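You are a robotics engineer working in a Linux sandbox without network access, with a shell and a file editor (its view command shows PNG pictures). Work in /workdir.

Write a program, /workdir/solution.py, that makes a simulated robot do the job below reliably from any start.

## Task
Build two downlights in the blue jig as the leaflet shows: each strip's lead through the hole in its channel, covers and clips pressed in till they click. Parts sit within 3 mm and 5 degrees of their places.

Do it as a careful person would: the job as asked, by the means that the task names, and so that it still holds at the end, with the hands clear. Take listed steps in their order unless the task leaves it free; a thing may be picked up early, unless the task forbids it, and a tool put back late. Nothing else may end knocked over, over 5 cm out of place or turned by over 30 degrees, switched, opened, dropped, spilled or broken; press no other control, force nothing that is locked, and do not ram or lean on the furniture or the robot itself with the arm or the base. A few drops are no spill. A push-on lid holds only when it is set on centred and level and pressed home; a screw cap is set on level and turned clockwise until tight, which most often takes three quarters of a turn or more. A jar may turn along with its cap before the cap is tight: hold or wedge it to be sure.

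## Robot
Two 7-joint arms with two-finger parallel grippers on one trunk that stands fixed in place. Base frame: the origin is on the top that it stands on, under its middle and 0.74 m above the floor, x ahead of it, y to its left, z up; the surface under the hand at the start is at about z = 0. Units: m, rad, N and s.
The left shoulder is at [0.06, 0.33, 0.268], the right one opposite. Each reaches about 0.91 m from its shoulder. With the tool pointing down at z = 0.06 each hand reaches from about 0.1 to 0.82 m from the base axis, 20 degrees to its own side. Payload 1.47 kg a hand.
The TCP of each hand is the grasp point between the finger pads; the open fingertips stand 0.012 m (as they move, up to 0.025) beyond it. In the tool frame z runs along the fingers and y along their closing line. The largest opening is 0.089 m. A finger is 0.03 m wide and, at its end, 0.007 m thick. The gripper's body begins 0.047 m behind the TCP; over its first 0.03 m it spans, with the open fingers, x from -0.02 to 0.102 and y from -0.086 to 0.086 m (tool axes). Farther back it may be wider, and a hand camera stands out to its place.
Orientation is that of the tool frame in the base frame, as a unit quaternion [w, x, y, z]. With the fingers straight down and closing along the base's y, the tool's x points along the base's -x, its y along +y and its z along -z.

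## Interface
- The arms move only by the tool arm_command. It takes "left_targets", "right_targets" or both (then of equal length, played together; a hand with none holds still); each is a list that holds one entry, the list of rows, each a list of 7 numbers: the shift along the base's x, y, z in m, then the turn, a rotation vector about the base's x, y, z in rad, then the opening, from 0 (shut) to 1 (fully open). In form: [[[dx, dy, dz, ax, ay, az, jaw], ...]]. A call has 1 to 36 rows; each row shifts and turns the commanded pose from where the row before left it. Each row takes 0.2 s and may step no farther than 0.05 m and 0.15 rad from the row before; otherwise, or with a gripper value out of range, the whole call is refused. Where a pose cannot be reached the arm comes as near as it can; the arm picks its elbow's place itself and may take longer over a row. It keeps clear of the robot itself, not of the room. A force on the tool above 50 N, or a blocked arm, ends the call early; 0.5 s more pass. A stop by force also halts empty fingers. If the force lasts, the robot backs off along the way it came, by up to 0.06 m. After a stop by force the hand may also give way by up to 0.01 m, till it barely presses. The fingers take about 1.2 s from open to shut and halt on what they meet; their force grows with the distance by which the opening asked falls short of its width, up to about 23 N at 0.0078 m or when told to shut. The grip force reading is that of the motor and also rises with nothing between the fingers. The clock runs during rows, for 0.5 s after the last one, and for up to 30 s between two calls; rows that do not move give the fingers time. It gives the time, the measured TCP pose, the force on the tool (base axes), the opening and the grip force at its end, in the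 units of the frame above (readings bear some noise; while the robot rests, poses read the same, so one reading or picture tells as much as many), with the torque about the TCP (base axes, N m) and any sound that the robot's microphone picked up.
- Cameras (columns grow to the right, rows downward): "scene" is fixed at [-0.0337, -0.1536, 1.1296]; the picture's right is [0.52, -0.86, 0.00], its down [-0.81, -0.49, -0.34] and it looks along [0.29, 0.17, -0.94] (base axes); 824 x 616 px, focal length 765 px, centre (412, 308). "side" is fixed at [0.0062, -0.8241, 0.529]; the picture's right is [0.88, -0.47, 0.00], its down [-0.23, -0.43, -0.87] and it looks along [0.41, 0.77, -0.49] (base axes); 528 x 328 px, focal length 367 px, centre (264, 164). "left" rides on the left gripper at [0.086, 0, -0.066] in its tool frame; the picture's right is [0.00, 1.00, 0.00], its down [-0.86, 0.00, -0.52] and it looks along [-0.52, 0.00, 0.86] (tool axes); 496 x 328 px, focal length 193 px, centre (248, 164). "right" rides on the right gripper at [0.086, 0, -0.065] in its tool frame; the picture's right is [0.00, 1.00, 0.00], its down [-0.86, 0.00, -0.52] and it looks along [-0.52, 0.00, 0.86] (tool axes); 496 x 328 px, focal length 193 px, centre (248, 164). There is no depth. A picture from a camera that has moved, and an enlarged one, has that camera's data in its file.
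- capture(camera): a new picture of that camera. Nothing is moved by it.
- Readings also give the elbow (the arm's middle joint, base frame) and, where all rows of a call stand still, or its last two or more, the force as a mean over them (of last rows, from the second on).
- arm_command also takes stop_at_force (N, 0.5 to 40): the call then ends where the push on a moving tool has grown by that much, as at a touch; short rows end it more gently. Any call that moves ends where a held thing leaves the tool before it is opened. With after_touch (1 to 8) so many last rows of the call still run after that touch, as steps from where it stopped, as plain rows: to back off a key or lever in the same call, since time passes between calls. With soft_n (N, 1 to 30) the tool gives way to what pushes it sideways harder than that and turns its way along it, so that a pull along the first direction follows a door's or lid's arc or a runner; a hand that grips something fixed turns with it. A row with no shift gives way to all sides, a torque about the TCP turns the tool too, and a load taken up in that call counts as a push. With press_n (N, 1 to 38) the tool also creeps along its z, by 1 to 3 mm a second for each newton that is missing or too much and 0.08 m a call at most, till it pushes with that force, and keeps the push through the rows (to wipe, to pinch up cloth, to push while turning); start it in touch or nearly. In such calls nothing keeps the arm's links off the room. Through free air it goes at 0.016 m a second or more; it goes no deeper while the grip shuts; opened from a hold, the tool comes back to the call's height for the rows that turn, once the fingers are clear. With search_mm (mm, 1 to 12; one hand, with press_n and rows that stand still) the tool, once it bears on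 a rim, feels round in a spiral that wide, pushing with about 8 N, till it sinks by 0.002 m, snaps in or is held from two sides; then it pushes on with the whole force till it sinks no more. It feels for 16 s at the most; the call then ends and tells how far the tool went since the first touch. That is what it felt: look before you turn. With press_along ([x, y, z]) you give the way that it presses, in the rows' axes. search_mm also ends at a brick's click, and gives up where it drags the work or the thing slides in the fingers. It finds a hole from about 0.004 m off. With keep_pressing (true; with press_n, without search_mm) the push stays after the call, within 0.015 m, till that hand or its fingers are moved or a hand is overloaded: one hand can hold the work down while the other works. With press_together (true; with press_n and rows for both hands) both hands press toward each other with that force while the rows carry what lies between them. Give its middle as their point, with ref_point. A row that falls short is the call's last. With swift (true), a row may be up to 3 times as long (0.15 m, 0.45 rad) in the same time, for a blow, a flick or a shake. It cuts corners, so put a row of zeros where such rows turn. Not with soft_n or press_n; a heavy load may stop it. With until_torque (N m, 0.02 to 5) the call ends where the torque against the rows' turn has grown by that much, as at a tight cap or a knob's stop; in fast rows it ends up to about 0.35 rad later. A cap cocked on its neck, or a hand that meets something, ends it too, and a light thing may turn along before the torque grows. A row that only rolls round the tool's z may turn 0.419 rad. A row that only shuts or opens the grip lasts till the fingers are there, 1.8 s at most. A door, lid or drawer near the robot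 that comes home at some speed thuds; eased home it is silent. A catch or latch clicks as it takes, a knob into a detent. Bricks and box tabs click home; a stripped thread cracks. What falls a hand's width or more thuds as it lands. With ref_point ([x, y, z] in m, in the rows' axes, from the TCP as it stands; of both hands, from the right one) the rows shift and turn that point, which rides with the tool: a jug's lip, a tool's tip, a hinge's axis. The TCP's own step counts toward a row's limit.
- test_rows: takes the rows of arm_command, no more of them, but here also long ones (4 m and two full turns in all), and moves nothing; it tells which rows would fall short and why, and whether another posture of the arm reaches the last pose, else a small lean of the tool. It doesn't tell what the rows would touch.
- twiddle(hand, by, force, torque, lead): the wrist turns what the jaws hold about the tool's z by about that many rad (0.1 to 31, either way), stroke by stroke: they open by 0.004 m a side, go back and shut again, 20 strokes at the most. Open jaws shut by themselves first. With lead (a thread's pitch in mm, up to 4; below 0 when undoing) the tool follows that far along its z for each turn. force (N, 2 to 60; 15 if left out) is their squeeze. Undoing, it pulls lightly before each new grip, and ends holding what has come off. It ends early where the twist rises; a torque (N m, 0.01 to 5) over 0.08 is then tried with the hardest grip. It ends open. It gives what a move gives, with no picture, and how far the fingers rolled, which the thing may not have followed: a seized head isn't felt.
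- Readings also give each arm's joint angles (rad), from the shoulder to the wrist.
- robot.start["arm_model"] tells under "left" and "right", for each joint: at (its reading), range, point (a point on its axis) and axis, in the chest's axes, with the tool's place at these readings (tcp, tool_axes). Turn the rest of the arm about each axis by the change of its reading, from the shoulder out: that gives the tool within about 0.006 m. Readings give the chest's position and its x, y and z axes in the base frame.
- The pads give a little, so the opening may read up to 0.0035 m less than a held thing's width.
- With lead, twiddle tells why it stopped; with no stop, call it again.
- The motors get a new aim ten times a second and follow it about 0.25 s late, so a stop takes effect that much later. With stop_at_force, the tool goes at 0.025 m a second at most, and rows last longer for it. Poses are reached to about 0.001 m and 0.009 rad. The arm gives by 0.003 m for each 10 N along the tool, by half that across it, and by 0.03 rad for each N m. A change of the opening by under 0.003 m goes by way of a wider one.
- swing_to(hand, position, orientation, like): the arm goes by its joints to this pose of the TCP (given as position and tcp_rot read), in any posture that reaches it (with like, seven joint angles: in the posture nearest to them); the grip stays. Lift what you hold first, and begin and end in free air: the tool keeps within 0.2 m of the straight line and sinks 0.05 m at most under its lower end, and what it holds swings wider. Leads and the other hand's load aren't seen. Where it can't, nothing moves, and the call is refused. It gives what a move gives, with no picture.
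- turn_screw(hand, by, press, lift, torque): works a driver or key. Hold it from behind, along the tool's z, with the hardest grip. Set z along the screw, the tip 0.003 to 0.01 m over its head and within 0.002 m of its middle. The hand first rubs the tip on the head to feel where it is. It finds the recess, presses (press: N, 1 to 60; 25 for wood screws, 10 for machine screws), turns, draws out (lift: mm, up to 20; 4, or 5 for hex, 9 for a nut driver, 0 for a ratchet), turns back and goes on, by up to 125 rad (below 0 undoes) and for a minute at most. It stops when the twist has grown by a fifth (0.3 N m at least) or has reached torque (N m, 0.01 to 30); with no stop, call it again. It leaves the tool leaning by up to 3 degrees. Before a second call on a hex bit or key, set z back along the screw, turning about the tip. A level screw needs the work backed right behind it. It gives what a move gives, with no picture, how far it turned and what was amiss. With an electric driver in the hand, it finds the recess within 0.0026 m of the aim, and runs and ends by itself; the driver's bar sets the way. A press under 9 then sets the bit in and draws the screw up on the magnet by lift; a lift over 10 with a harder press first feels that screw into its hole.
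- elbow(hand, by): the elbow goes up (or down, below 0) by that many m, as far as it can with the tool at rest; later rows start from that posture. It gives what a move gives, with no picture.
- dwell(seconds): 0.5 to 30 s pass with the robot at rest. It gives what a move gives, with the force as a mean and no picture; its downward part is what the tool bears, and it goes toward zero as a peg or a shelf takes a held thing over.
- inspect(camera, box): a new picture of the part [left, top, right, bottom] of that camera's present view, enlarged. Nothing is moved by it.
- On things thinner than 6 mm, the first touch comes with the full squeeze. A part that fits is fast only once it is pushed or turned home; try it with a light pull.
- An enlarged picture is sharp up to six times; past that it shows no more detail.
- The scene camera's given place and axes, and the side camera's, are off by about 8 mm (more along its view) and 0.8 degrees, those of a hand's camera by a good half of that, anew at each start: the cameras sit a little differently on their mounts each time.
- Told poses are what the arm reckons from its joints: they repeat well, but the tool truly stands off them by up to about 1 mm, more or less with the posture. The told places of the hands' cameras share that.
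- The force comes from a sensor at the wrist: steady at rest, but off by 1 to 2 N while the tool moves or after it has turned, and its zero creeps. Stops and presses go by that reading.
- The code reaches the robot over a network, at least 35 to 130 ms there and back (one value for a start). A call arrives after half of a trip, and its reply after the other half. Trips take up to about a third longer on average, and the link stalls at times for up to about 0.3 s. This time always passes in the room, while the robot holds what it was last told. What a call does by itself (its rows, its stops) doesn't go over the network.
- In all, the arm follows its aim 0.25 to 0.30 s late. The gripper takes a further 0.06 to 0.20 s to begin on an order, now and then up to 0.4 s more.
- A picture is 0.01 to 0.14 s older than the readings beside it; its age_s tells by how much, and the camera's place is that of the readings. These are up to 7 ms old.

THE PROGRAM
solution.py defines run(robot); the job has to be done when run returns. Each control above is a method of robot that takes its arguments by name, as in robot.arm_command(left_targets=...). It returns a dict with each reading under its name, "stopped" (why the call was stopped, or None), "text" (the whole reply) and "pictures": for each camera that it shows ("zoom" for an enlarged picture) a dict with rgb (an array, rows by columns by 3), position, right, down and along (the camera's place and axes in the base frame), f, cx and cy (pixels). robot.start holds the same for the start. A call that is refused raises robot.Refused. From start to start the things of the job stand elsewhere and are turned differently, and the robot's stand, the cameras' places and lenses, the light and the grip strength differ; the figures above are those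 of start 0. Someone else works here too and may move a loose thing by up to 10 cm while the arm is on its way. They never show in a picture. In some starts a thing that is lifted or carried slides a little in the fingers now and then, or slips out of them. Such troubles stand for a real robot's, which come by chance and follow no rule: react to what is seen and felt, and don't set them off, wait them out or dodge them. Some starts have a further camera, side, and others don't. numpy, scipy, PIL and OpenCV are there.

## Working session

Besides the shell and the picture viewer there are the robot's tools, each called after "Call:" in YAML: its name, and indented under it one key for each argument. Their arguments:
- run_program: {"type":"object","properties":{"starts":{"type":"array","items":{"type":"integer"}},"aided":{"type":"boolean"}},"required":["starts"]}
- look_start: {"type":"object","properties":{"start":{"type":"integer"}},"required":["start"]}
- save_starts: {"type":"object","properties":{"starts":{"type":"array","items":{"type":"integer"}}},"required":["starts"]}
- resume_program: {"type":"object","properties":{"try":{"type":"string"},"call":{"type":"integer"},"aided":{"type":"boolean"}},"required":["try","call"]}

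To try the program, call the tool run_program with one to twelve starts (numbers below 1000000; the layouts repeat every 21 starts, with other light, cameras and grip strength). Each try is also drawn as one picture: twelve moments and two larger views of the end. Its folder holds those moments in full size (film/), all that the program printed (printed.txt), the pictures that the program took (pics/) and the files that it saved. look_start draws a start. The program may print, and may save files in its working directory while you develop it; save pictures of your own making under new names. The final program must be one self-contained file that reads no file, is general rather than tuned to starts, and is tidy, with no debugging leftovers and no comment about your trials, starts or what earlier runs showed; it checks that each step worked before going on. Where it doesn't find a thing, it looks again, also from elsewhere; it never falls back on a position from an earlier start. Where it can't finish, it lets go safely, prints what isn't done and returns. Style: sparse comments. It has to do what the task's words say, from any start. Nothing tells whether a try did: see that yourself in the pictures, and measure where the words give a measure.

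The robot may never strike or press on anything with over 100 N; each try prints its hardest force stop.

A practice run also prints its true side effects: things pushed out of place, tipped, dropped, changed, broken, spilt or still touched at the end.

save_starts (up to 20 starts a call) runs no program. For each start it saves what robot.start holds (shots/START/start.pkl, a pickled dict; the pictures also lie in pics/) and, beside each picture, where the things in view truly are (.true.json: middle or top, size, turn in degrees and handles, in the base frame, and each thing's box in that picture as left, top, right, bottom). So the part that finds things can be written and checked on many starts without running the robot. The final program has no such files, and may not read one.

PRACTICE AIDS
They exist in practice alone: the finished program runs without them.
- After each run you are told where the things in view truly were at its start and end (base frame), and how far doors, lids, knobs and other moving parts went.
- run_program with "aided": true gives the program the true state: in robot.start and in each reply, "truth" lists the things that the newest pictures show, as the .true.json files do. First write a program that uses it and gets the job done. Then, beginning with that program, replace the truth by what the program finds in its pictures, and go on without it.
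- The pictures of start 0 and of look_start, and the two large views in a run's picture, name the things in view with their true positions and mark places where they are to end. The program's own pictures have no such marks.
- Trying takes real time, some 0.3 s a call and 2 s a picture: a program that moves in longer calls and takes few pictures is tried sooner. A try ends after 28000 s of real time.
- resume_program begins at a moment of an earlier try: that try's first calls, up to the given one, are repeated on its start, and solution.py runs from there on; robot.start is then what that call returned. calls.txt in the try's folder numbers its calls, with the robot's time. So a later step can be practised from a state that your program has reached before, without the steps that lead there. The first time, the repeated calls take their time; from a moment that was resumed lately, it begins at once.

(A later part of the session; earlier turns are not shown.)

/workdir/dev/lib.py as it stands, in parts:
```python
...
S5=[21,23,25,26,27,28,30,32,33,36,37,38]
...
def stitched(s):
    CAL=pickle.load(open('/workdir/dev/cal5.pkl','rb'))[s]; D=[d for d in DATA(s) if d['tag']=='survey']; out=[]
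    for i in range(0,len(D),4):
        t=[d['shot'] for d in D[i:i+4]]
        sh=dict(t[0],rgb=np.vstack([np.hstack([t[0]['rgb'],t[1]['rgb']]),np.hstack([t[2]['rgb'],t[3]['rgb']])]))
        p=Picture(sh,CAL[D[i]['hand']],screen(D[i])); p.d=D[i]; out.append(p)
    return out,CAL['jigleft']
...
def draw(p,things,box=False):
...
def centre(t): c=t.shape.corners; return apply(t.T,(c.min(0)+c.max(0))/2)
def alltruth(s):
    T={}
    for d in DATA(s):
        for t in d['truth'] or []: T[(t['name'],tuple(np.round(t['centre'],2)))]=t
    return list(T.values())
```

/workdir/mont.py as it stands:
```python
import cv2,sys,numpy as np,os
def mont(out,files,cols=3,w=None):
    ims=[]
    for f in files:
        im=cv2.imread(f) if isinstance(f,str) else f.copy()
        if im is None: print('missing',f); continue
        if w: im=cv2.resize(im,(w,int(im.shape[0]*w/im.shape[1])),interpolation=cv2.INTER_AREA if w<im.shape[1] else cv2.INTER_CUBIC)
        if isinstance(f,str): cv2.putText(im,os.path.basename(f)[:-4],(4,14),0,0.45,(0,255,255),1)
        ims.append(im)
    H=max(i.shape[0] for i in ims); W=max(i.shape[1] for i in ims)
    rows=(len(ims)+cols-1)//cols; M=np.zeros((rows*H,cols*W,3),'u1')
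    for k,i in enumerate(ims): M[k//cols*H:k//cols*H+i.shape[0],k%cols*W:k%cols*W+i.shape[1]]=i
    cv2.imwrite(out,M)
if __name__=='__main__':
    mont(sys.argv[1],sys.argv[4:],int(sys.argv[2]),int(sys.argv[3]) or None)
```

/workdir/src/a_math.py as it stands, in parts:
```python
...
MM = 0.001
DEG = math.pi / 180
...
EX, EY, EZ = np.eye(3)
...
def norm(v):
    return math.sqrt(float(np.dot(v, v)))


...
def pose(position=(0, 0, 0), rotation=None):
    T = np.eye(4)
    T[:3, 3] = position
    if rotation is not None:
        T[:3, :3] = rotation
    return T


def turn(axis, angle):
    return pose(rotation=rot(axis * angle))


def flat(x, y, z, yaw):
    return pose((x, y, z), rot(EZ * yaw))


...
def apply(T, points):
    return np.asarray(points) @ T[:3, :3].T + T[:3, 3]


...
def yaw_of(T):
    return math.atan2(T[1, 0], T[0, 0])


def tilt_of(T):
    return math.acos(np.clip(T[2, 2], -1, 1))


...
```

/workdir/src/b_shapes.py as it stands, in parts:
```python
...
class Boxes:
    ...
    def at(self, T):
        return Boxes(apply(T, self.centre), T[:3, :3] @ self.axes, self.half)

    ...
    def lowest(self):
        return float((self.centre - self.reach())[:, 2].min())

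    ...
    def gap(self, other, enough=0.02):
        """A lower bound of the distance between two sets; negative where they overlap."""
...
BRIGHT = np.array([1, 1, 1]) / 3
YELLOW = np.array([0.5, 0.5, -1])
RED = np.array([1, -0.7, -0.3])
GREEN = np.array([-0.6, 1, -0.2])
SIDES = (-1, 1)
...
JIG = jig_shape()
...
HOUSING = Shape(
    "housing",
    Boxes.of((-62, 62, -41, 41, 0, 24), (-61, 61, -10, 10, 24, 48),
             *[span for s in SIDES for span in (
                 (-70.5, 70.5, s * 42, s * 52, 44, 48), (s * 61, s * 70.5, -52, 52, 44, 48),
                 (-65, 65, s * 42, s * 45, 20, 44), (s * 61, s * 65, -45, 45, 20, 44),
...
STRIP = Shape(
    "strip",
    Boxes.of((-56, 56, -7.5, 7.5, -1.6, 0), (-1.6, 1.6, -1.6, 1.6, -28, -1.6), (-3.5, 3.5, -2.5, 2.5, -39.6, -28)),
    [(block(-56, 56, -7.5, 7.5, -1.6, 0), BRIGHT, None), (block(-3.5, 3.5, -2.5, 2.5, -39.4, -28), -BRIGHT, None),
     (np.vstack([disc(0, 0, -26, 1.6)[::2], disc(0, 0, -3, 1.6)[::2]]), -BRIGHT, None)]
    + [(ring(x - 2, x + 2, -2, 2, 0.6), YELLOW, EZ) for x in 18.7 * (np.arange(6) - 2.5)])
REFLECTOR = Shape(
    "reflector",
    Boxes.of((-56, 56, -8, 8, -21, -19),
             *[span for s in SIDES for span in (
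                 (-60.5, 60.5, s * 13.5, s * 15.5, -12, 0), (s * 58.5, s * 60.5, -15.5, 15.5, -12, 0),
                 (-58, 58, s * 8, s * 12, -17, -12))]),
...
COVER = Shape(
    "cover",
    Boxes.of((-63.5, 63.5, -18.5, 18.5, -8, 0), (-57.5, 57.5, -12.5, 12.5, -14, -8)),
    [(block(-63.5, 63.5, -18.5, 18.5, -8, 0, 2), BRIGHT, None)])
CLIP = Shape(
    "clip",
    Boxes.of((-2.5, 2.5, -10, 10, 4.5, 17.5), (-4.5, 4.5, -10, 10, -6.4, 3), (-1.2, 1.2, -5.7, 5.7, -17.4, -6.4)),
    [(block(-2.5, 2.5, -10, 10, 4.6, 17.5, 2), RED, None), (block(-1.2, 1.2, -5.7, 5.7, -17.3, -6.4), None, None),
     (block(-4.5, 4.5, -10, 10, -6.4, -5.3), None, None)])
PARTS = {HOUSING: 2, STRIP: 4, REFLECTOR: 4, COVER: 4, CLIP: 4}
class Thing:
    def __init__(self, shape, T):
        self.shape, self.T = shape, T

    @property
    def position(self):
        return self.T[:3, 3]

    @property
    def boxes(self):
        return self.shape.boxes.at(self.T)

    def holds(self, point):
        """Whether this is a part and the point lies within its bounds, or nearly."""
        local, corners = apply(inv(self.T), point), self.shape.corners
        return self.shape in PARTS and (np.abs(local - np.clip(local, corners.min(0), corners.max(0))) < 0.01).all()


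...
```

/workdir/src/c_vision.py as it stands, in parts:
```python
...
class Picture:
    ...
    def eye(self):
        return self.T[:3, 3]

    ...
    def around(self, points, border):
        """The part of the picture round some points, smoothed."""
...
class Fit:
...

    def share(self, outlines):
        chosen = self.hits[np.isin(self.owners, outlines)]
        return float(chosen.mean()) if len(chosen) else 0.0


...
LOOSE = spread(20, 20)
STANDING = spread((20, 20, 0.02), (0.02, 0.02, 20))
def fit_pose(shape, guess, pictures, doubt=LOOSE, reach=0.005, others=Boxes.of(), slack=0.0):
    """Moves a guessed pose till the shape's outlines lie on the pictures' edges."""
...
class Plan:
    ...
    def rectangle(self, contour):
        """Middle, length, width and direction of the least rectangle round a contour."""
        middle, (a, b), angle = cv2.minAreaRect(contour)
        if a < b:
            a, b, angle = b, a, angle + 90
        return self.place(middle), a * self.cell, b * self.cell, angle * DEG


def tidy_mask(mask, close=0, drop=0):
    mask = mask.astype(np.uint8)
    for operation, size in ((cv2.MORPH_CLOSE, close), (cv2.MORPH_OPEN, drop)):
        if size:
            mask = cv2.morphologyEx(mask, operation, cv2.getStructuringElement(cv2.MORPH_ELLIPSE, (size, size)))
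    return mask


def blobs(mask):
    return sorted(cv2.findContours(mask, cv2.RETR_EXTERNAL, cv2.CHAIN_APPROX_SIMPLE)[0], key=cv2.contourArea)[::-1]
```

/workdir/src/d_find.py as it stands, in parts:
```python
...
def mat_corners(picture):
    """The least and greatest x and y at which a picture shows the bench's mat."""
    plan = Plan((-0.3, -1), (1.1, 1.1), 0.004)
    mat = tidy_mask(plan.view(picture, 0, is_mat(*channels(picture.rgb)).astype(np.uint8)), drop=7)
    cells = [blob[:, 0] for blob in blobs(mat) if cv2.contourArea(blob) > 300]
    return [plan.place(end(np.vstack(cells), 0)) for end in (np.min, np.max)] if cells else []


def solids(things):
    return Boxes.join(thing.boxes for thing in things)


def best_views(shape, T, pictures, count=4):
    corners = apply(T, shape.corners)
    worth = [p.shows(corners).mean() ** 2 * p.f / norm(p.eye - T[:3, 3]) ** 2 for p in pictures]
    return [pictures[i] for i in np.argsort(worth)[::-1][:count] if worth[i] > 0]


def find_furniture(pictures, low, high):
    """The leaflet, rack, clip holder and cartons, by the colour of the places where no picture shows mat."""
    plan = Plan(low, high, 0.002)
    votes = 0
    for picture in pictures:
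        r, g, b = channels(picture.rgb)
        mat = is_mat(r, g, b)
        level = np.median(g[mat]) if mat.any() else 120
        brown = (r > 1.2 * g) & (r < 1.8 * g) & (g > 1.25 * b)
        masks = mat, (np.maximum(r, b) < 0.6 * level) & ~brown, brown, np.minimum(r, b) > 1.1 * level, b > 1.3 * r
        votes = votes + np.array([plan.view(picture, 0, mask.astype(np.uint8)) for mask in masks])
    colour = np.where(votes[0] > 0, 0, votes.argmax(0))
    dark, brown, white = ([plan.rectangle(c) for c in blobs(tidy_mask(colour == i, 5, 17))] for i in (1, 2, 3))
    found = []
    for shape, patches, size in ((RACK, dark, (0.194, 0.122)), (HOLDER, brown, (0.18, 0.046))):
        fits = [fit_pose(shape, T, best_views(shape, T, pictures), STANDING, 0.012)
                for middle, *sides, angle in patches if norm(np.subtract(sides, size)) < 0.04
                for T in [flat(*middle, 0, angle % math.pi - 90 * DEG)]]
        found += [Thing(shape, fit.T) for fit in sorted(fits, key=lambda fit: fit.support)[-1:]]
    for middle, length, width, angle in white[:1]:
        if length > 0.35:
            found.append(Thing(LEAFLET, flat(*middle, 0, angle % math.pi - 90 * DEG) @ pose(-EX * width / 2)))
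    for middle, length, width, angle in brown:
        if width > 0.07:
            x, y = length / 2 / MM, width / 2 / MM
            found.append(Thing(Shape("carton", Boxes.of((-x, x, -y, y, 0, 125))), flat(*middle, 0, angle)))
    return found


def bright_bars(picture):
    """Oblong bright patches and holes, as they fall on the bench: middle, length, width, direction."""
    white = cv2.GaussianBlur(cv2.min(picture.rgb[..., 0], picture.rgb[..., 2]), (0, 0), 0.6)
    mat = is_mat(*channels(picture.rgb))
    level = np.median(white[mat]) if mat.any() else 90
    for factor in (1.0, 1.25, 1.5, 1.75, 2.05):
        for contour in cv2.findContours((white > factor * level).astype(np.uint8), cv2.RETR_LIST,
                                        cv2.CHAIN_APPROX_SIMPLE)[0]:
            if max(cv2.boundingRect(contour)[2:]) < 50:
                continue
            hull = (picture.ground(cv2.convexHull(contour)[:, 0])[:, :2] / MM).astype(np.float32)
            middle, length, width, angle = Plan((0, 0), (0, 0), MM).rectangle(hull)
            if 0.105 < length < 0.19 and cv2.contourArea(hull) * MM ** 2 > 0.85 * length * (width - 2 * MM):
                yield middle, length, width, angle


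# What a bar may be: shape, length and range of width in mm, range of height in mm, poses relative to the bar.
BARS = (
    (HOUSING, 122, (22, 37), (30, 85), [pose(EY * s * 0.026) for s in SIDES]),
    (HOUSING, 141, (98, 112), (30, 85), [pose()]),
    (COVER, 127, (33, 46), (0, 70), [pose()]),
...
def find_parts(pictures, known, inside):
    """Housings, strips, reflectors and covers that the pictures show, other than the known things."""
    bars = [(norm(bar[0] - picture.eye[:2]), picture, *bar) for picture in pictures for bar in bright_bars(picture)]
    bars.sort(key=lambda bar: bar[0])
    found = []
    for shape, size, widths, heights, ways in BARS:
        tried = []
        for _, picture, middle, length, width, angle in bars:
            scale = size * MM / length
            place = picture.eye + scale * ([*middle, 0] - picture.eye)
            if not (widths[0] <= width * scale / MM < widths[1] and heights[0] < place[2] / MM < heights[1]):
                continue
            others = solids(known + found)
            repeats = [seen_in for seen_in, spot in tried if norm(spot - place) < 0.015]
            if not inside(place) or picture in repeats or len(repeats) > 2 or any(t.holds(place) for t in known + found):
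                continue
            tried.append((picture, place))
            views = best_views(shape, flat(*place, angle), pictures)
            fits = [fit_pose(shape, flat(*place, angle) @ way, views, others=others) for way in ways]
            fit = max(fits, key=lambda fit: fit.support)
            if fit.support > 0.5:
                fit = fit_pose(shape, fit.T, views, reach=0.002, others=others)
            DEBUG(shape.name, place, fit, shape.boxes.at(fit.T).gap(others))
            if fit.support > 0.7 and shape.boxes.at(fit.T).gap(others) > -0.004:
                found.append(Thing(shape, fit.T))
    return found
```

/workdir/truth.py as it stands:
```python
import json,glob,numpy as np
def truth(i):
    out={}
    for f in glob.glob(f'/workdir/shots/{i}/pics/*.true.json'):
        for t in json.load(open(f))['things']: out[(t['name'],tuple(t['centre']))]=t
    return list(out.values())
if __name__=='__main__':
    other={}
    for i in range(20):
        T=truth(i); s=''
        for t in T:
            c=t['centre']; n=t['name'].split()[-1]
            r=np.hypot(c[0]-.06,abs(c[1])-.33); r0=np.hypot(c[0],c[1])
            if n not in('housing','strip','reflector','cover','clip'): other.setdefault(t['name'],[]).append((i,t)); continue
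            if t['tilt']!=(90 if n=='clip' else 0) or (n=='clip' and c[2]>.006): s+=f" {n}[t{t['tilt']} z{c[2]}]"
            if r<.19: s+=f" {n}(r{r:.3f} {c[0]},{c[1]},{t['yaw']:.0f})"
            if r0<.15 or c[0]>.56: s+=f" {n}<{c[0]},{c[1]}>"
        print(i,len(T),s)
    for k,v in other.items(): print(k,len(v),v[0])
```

View /workdir/v/a.png

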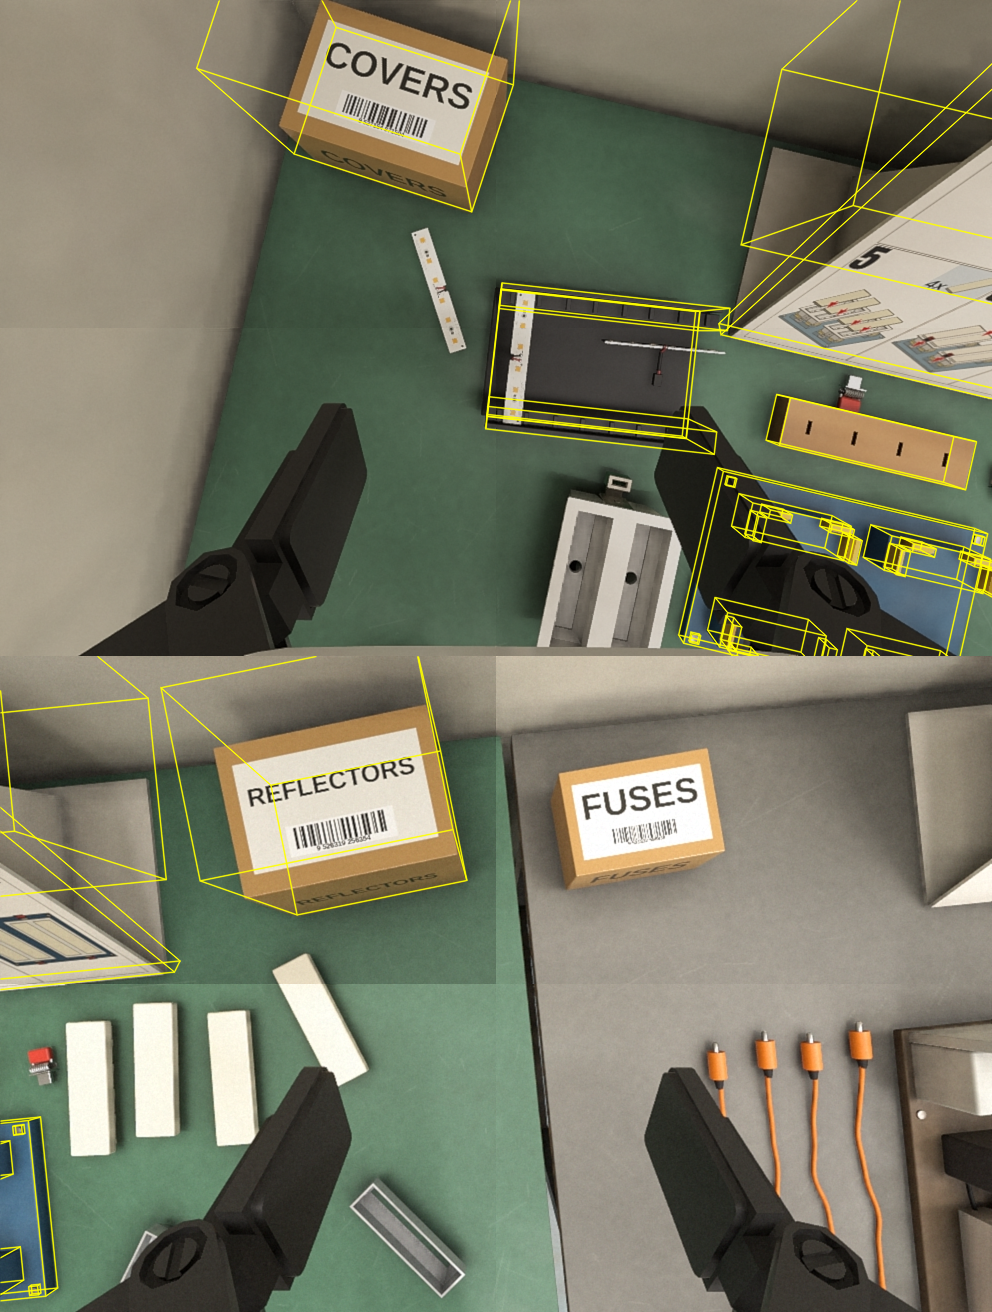

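```bash
cd /workdir && cat > dev/ed.py <<'E'
def ed(name,*pairs):
    import glob
    f,=glob.glob(f'/workdir/src/{name}*.py'); s=open(f).read()
    for a,b in zip(pairs[::2],pairs[1::2]):
        assert s.count(a)==1,(s.count(a),a)
        s=s.replace(a,b)
    open(f,'w').write(s)
E
python3 - <<'E'
exec(open('/workdir/dev/ed.py').read())
ed('d_','[pose(EY * s * 0.026) for s in SIDES]','[pose((0, s * 0.026, -0.048)) for s in SIDES]',
'(98, 112), (30, 85), [pose()]','(98, 112), (38, 75), [pose(EZ * -0.048)]','(22, 37), (30, 85)','(22, 35), (38, 75)',
'0, 125))),','0, 85))),',
'''    for factor in (1.0, 1.25, 1.5, 1.75, 2.05):
        for contour in cv2.findContours((white > factor * level).astype(np.uint8), cv2.RETR_LIST,
                                        cv2.CHAIN_APPROX_SIMPLE)[0]:
''','''    for factor, bridge in ((1.5, 0), (1.75, 0), (1.25, 0), (2.05, 0), (1.15, 9), (1.5, 9)):
        mask = tidy_mask(white > factor * level, bridge)
        for contour in cv2.findContours(mask, cv2.RETR_LIST, cv2.CHAIN_APPROX_SIMPLE)[0]:
''',
"if fit.support > 0.7 and shape.boxes.at(fit.T).gap(others) > -0.004:","if (fit.support > 0.7 and shape.boxes.at(fit.T).gap(others) > -0.006\n                    and not any(t.holds(fit.T[:3, 3]) for t in known + found)):")
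E
cat > dev/t_find.py <<'E'
exec(open('/workdir/dev/lib.py').read())
LOGD=[]
def DEBUG(n,p,f,g): LOGD.append((n,p,f,g))
W={}
for s in list(map(int,sys.argv[1:])) or S5:
    ps,J=stitched(s); t0=time.time(); LOGD.clear()
    c=np.array([x for p in ps for x in mat_corners(p)]); lo,hi=c.min(0),c.max(0)
    F=[Thing(JIG,J)]+find_furniture(ps,lo,hi); t1=time.time()
    P=find_parts(ps,F,lambda p:(p[:2]>lo).all() and (p[:2]<hi).all()); t2=time.time()
    acc=[f.support for n,p,f,g in LOGD if any(f.T is x.T for x in P)]; rej=[(round(f.support,2),n) for n,p,f,g in LOGD if not any(x.shape.name==n and norm(x.position-f.T[:3,3])<.01 for x in P)]
    print(s,len(F),[sum(t.shape is k for t in P) for k in PARTS],round(t1-t0,1),round(t2-t1,1),len(LOGD),'min acc',np.sort(acc)[:3].round(2),'max rej',sorted(rej)[-2:])
    W[s]=(lo,hi,[(t.shape.name,t.T,t.shape.boxes.half) for t in F+P])
    for t in alltruth(s):
        n=t['name'].split()[-1]; c=[x for x in P if x.shape.name==n]
        if not c: continue
        x=min(c,key=lambda x:norm(centre(x)-t['centre'])); e=(centre(x)-t['centre'])*1000; dt=tilt_of(x.T)/DEG-t['tilt']
        if norm(e)>3 or abs(dt)>4:
            print('  OFF',n,t['centre'],t['tilt'],e.round(1),round(dt,1),[(round(f.support,2),round(f.share([0]),2),round(tilt_of(f.T)/DEG)) for m,p,f,g in LOGD if m==n and norm(p-t['centre'])<.04])
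if len(W)==12: pickle.dump(W,open('dev/worlds.pkl','wb'))
E
python3 dev/t_find.py | head -50
```

```text
21 6 [2, 3, 4, 3, 0] 0.4 2.7 84 min acc [0.87 0.9  0.94] max rej [(0.63, 'cover'), (0.64, 'cover')]
  OFF strip [0.309, 0.233, 0.024] 55 [  46.6 -100.4    5.7] -54.7 [(0.34, 0.36, 14), (0.44, 0.56, 56), (0.5, 0.63, 60)]
  OFF cover [0.061, -0.193, 0.007] 0 [326.5  29.3   0.3] 0.6 [(0.63, 0.63, 0), (0.64, 0.64, 0), (0.57, 0.57, 5)]
23 6 [2, 4, 3, 5, 0] 0.3 2.7 88 min acc [0.71 0.73 0.78] max rej [(0.66, 'cover'), (0.69, 'cover')]
  OFF reflector [0.126, -0.054, 0.011] 0 [  83.3 -128.3    0.9] 11.4 [(0.35, 0.47, 21)]
  OFF reflector [0.211, -0.183, 0.011] 0 [-1.7  0.7  0.9] 11.4 [(0.73, 0.82, 11), (0.3, 0.21, 6), (0.23, 0.21, 22)]
  OFF strip [0.526, 0.459, 0.02] 0 [-3.   0.4  0. ] 3.6 [(0.96, 0.98, 4)]
  OFF cover [0.439, -0.153, 0.007] 0 [-1.2 -0.1  0.2] 10.4 [(0.85, 0.85, 10), (0.2, 0.2, 4)]
  OFF cover [0.181, -0.4, 0.007] 0 [-0.9  0.   3. ] 8.1 [(0.96, 0.96, 8)]
25 6 [2, 4, 4, 4, 0] 0.3 2.6 83 min acc [0.75 0.85 0.86] max rej [(0.47, 'cover'), (0.49, 'cover')]
26 6 [2, 3, 4, 4, 0] 0.4 2.9 96 min acc [0.94 0.95 0.96] max rej [(0.64, 'strip'), (0.65, 'strip')]
  OFF strip [0.5, 0.385, 0.013] 82 [-21.2 134.1  20.9] -80.9 [(0.65, 0.83, 94), (0.64, 0.81, 94)]
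  OFF cover [0.441, -0.024, 0.007] 0 [ 0.3 -0.3  2.9] 4.0 [(0.95, 0.95, 4)]
27 6 [2, 4, 4, 4, 0] 0.2 2.0 71 min acc [0.71 0.88 0.89] max rej [(0.58, 'cover'), (0.58, 'cover')]
  OFF cover [0.391, -0.104, 0.007] 0 [-0.9 -0.7  3.3] 7.5 [(0.88, 0.88, 7)]
  OFF cover [0.508, -0.278, 0.007] 0 [-0.2  0.6  2.6] 7.9 [(0.89, 0.89, 8)]
28 5 [2, 3, 3, 5, 0] 0.2 2.3 72 min acc [0.71 0.92 0.93] max rej [(0.65, 'strip'), (0.65, 'strip')]
  OFF reflector [0.155, -0.083, 0.011] 0 [ 103.8 -210.6    1. ] 0.3 [(0.64, 0.66, 2), (0.64, 0.66, 2), (0.65, 0.66, 2)]
  OFF strip [0.437, 0.048, 0.005] 82 [ 35.9 172.8  15.2] -81.7 [(0.65, 0.84, 65), (0.65, 0.83, 65), (0.62, 0.62, 95)]
  OFF cover [0.326, -0.148, 0.007] 0 [-1.1  0.1  1.4] 8.4 [(0.92, 0.92, 8)]
  OFF cover [0.378, -0.459, 0.007] 0 [-1.8  1.7  1.7] 1.7 [(0.97, 0.97, 2)]
30 5 [2, 3, 4, 4, 0] 0.2 2.3 81 min acc [0.87 0.91 0.92] max rej [(0.69, 'strip'), (0.7, 'strip')]
  OFF strip [0.442, 0.331, 0.013] 82 [ 57.6 208.9   7.2] -79.2 [(0.69, 0.94, 79), (0.7, 0.94, 79)]
  OFF cover [0.404, -0.066, 0.007] 0 [-0.5 -0.7  1.4] 6.1 [(0.95, 0.95, 6)]
32 6 [2, 4, 4, 4, 0] 0.3 2.7 87 min acc [0.74 0.8  0.9 ] max rej [(0.59, 'cover'), (0.59, 'cover')]
  OFF cover [0.448, -0.121, 0.007] 0 [-0.  -0.1  1. ] 7.2 [(0.9, 0.9, 7)]
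  OFF cover [0.411, -0.183, 0.007] 0 [-0.1  0.8  1.5] 8.7 [(0.96, 0.96, 9)]
  OFF cover [0.439, -0.264, 0.007] 0 [ 0.2 -0.1  1.3] 8.0 [(0.74, 0.74, 8)]
33 6 [2, 4, 4, 4, 0] 0.2 2.0 71 min acc [0.87 0.88 0.94] max rej [(0.61, 'reflector'), (0.66, 'cover')]
  OFF strip [0.38, -0.016, 0.03] 0 [ 0.  -2.4  1.8] 3.0 [(0.87, 0.92, 3)]
36 6 [2, 4, 4, 4, 0] 0.2 2.5 90 min acc [0.91 0.91 0.92] max rej [(0.51, 'strip'), (0.57, 'cover')]
  OFF cover [0.406, -0.146, 0.007] 0 [0.1 0.3 1.5] 4.1 [(0.98, 0.98, 4)]
37 6 [2, 4, 4, 4, 0] 0.2 2.2 80 min acc [0.81 0.84 0.88] max rej [(0.55, 'cover'), (0.59, 'cover')]
38 6 [2, 4, 4, 4, 0] 0.2 2.4 75 min acc [0.78 0.92 0.94] max rej [(0.72, 'housing'), (0.72, 'housing')]
  OFF strip [0.431, 0.145, 0.009] 72 [0.8 0.9 0.9] -7.0 [(0.78, 0.95, 65), (0.36, 0.44, 119)]
  OFF cover [0.392, -0.193, 0.007] 0 [-0.8  0.5  1.6] 9.8 [(0.94, 0.94, 10)]
  OFF cover [0.37, -0.29, 0.007] 0 [0.1 0.3 1.3] 4.3 [(0.92, 0.92, 4)]
```

```bash
cd /workdir && python3 - <<'E'
exec(open('/workdir/dev/ed.py').read())
s=open('/workdir/src/d_find.py').read()
i=s.index('# What a bar may be')
s=s[:i]+'''def settle(shape, guess, pictures, others, reach=0.005, slack=0.0):
    """Fits a part; one that sits flat on the bench is held to that, unless a free pose fits clearly better."""
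    free = fit_pose(shape, guess, pictures, LOOSE, reach, others, slack)
    if free.support > 0.45:
        free = fit_pose(shape, free.T, pictures, LOOSE, 0.002, others, slack)
    height = -shape.boxes.lowest()
    if shape is CLIP or free.support < 0.3 or abs(free.T[2, 3] - height) > 0.012 or tilt_of(guess) > 20 * DEG:
        return free
    level = fit_pose(shape, flat(*free.T[:2, 3], height, yaw_of(free.T)), pictures, STANDING, reach, others, slack)
    return level if level.support > free.support - (0.01 if shape is STRIP else 0.08) else free


# What a bar may be: shape, length and range of width in mm, range of height in mm, poses relative to the bar.
BARS = (
    (HOUSING, 122, (22, 35), (38, 75), [pose((0, s * 0.026, -0.048)) for s in SIDES]),
    (HOUSING, 141, (98, 112), (38, 75), [pose(EZ * -0.048)]),
    (REFLECTOR, 119, (22, 36), (5, 70), [pose()]),
    (COVER, 127, (33, 46), (0, 70), [pose()]),
    (STRIP, 112, (11, 19), (15, 85), [pose()]),
    (STRIP, 112, (0, 19), (-5, 70), [turn(EX, s * a * DEG) for s in SIDES for a in (50, 80)]))


def find_parts(pictures, known, inside):
    """Housings, strips, reflectors and covers that the pictures show, other than the known things."""
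    bars = [(norm(bar[0] - picture.eye[:2]), picture, *bar) for picture in pictures for bar in bright_bars(picture)]
    bars.sort(key=lambda bar: bar[0])
    things, doubtful = list(known), []

    def lacking(shape):
        return sum(thing.shape is shape for thing in things) < PARTS[shape]

    def admit(new):
        if (lacking(new.shape) and new.boxes.lowest() > -0.006 and new.boxes.gap(solids(things)) > -0.006
                and not any(thing.holds(new.position) for thing in things)):
            things.append(new)

    for shape, size, widths, heights, ways in BARS:
        tried = []
        for _, picture, middle, length, width, angle in bars:
            scale = size * MM / length
            place = picture.eye + scale * ([*middle, 0] - picture.eye)
            repeats = [seen_in for seen_in, spot in tried if norm(spot - place) < 0.015]
            if not (widths[0] <= width * scale / MM < widths[1] and heights[0] < place[2] / MM < heights[1]
                    and lacking(shape) and inside(place) and picture not in repeats and len(repeats) < 3
                    and not any(thing.holds(place) for thing in things)):
                continue
            tried.append((picture, place))
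            views, others = best_views(shape, flat(*place, angle) @ ways[0], pictures), solids(things)
            fits = [settle(shape, flat(*place, angle) @ way, views, others, slack=0.3 * MM) for way in ways]
            fit = max(fits, key=lambda fit: fit.belief - 0.2 * (tilt_of(fit.T) > 90 * DEG))
            DEBUG(shape.name, place, fit, shape.boxes.at(fit.T).gap(others))
            if fit.belief > 0.82:
                admit(Thing(shape, fit.T))
            elif fit.belief > 0.55:
                doubtful.append((fit.belief, Thing(shape, fit.T)))
    for _, thing in sorted(doubtful, key=lambda entry: -entry[0]):
        admit(thing)
    return things[len(known):]
'''
open('/workdir/src/d_find.py','w').write(s)
ed('c_','''    def share(self, outlines):''','''    @property
    def belief(self):
        """The support, with more weight on the main outline."""
        return min(self.support + 0.2, (self.support + 2 * self.share([0])) / 3)

    def share(self, outlines):''')
E
sed -i 's/F=\[Thing(JIG,J)\]+/F=[Thing(JIG,J),Thing(Shape("stand",Boxes.join([STAND]+[ARM_FOOT.at(pose((.06,y,0))) for y in (-.33,.33)])),pose())]+/; s/f\.support/f.belief/g; s/print(s,len(F),/print(s,"".join(t.shape.name[:2] for t in F),/' dev/t_find.py; python3 dev/t_find.py | head -50
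```

```text
21 jistracllecaca [2, 4, 4, 4, 0] 0.4 1.8 27 min acc [0.94 0.94 0.97] max rej [(0.34, 'reflector'), (0.35, 'strip')]
  OFF cover [0.39, -0.065, 0.007] 0 [-0.8 -0.7  0.9] 4.1 [(0.99, 0.99, 4)]
23 jistracllecaca [2, 4, 4, 4, 0] 0.3 2.0 60 min acc [0.82 0.84 0.86] max rej [(0.44, 'reflector'), (0.63, 'reflector')]
  OFF reflector [0.126, -0.054, 0.011] 0 [ 4.1 -8.5 -0.5] 0.0 [(0.82, 0.81, 0)]
  OFF cover [0.439, -0.153, 0.007] 0 [-1.1 -0.1  0.3] 10.0 [(0.88, 0.88, 10)]
25 jistracllecaca [2, 4, 4, 4, 0] 0.2 1.2 22 min acc [0.86 0.88 0.93] max rej [(0.29, 'reflector'), (0.35, 'reflector')]
26 jistracllecaca [2, 4, 4, 4, 0] 0.2 2.2 65 min acc [0.89 0.96 0.98] max rej [(0.45, 'reflector'), (0.47, 'reflector')]
  OFF strip [0.5, 0.385, 0.013] 82 [ 0.3 -0.8  3.4] -10.2 [(0.89, 0.98, 72)]
27 jistracllecaca [2, 4, 4, 4, 0] 0.2 1.1 22 min acc [0.84 0.91 0.92] max rej [(0.29, 'reflector'), (0.33, 'reflector')]
  OFF cover [0.508, -0.278, 0.007] 0 [-0.2  0.6  2.7] 7.8 [(0.91, 0.91, 8)]
28 jistraclleca [2, 3, 4, 4, 0] 0.2 1.7 24 min acc [0.89 0.95 0.97] max rej [(0.9, 'strip'), (0.9, 'strip')]
  OFF strip [0.437, 0.048, 0.005] 82 [ 36.1 172.9  14.8] -82.0 [(0.9, 0.97, 65), (0.9, 0.97, 65), (0.88, 0.95, 61)]
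30 jistraclleca [2, 4, 4, 4, 0] 0.3 1.6 30 min acc [0.88 0.91 0.97] max rej [(0.35, 'reflector'), (0.4, 'strip')]
  OFF strip [0.442, 0.331, 0.013] 82 [-2.3 -0.1  6.4] -3.0 [(0.88, 0.96, 79)]
32 jistracllecaca [2, 4, 4, 4, 0] 0.3 1.5 27 min acc [0.89 0.9  0.93] max rej [(0.33, 'reflector'), (0.6, 'strip')]
  OFF cover [0.439, -0.264, 0.007] 0 [-0.1 -0.4  2. ] 4.8 [(0.98, 0.98, 5)]
33 jistracllecaca [2, 4, 4, 4, 0] 0.2 1.5 31 min acc [0.94 0.94 0.95] max rej [(0.28, 'reflector'), (0.28, 'reflector')]
  OFF strip [0.38, -0.016, 0.03] 0 [ 0.  -2.4  1.8] 2.9 [(0.98, 0.99, 3)]
36 jistracllecaca [2, 4, 4, 4, 0] 0.2 1.6 26 min acc [0.95 0.96 0.96] max rej [(0.43, 'strip'), (0.49, 'strip')]
37 jistracllecaca [2, 4, 4, 4, 0] 0.2 1.3 24 min acc [0.88 0.94 0.95] max rej [(0.24, 'reflector'), (0.25, 'reflector')]
38 jistracllecaca [2, 4, 4, 4, 0] 0.3 1.4 22 min acc [0.92 0.93 0.95] max rej [(0.33, 'housing'), (0.41, 'reflector')]
  OFF strip [0.431, 0.145, 0.009] 72 [0.8 0.9 1. ] -6.9 [(0.92, 0.98, 65)]
  OFF cover [0.392, -0.193, 0.007] 0 [-0.8  0.5  1.6] 9.6 [(0.96, 0.96, 10)]
```

```bash
cd /workdir && python3 - <<'E'
exec(open('/workdir/dev/ed.py').read())
ed('b_','-8, 0, 2), BRIGHT, None)','-8, 0, 2), WARM, None)','RED = np','WARM = np.array([1, -0.35, -0.35])\nRED = np')
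ed('d_','''    for middle, length, width, angle in brown:
        if width > 0.07:
''','''    for patch in blobs(tidy_mask((colour == 2) | (colour == 3), 5, 31)):
        middle, length, width, angle = plan.rectangle(patch)
        u, v, across, down = cv2.boundingRect(patch)
        if (colour[v:v + down, u:u + across] == 2).mean() > 0.15:
''')
E
cat >> dev/lib.py <<'E'
def crop(p,pts,things=(),w=480,border=15,box=False):
    q=p.around(np.array(pts),border); lo=(p.middle-q.middle).round().astype(int); k=w/max(q.size)
    q.rgb=cv2.resize(p.rgb[lo[1]:lo[1]+q.size[1],lo[0]:lo[0]+q.size[0]],None,fx=k,fy=k,interpolation=cv2.INTER_CUBIC); q.f=p.f*k; q.middle=(q.middle+.5)*k-.5; q.size=np.array(q.rgb.shape[1::-1])
    return draw(q,things,box)
E
cat > /tmp/a.py <<'E'
import sys; sys.argv=['',28]
exec(open('/workdir/dev/t_find.py').read())
f=[f for n,p,f,g in LOGD if n=='strip' and norm(p-[.437,.048,.005])<.04][0]; t=Thing(STRIP,f.T)
V=best_views(STRIP,f.T,ps)
mont('v/a.png',[crop(p,apply(f.T,STRIP.corners),x,360) for x in ([],[t]) for p in V],4)
E
python3 /tmp/a.py
```

```text
28 jistracllecaca [2, 3, 4, 4, 0] 0.4 1.9 24 min acc [0.89 0.95 0.97] max rej [(0.9, 'strip'), (0.9, 'strip')]
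  OFF strip [0.437, 0.048, 0.005] 82 [ 36.1 172.9  14.8] -82.0 [(0.9, 0.97, 65), (0.9, 0.97, 65), (0.88, 0.95, 61)]
```

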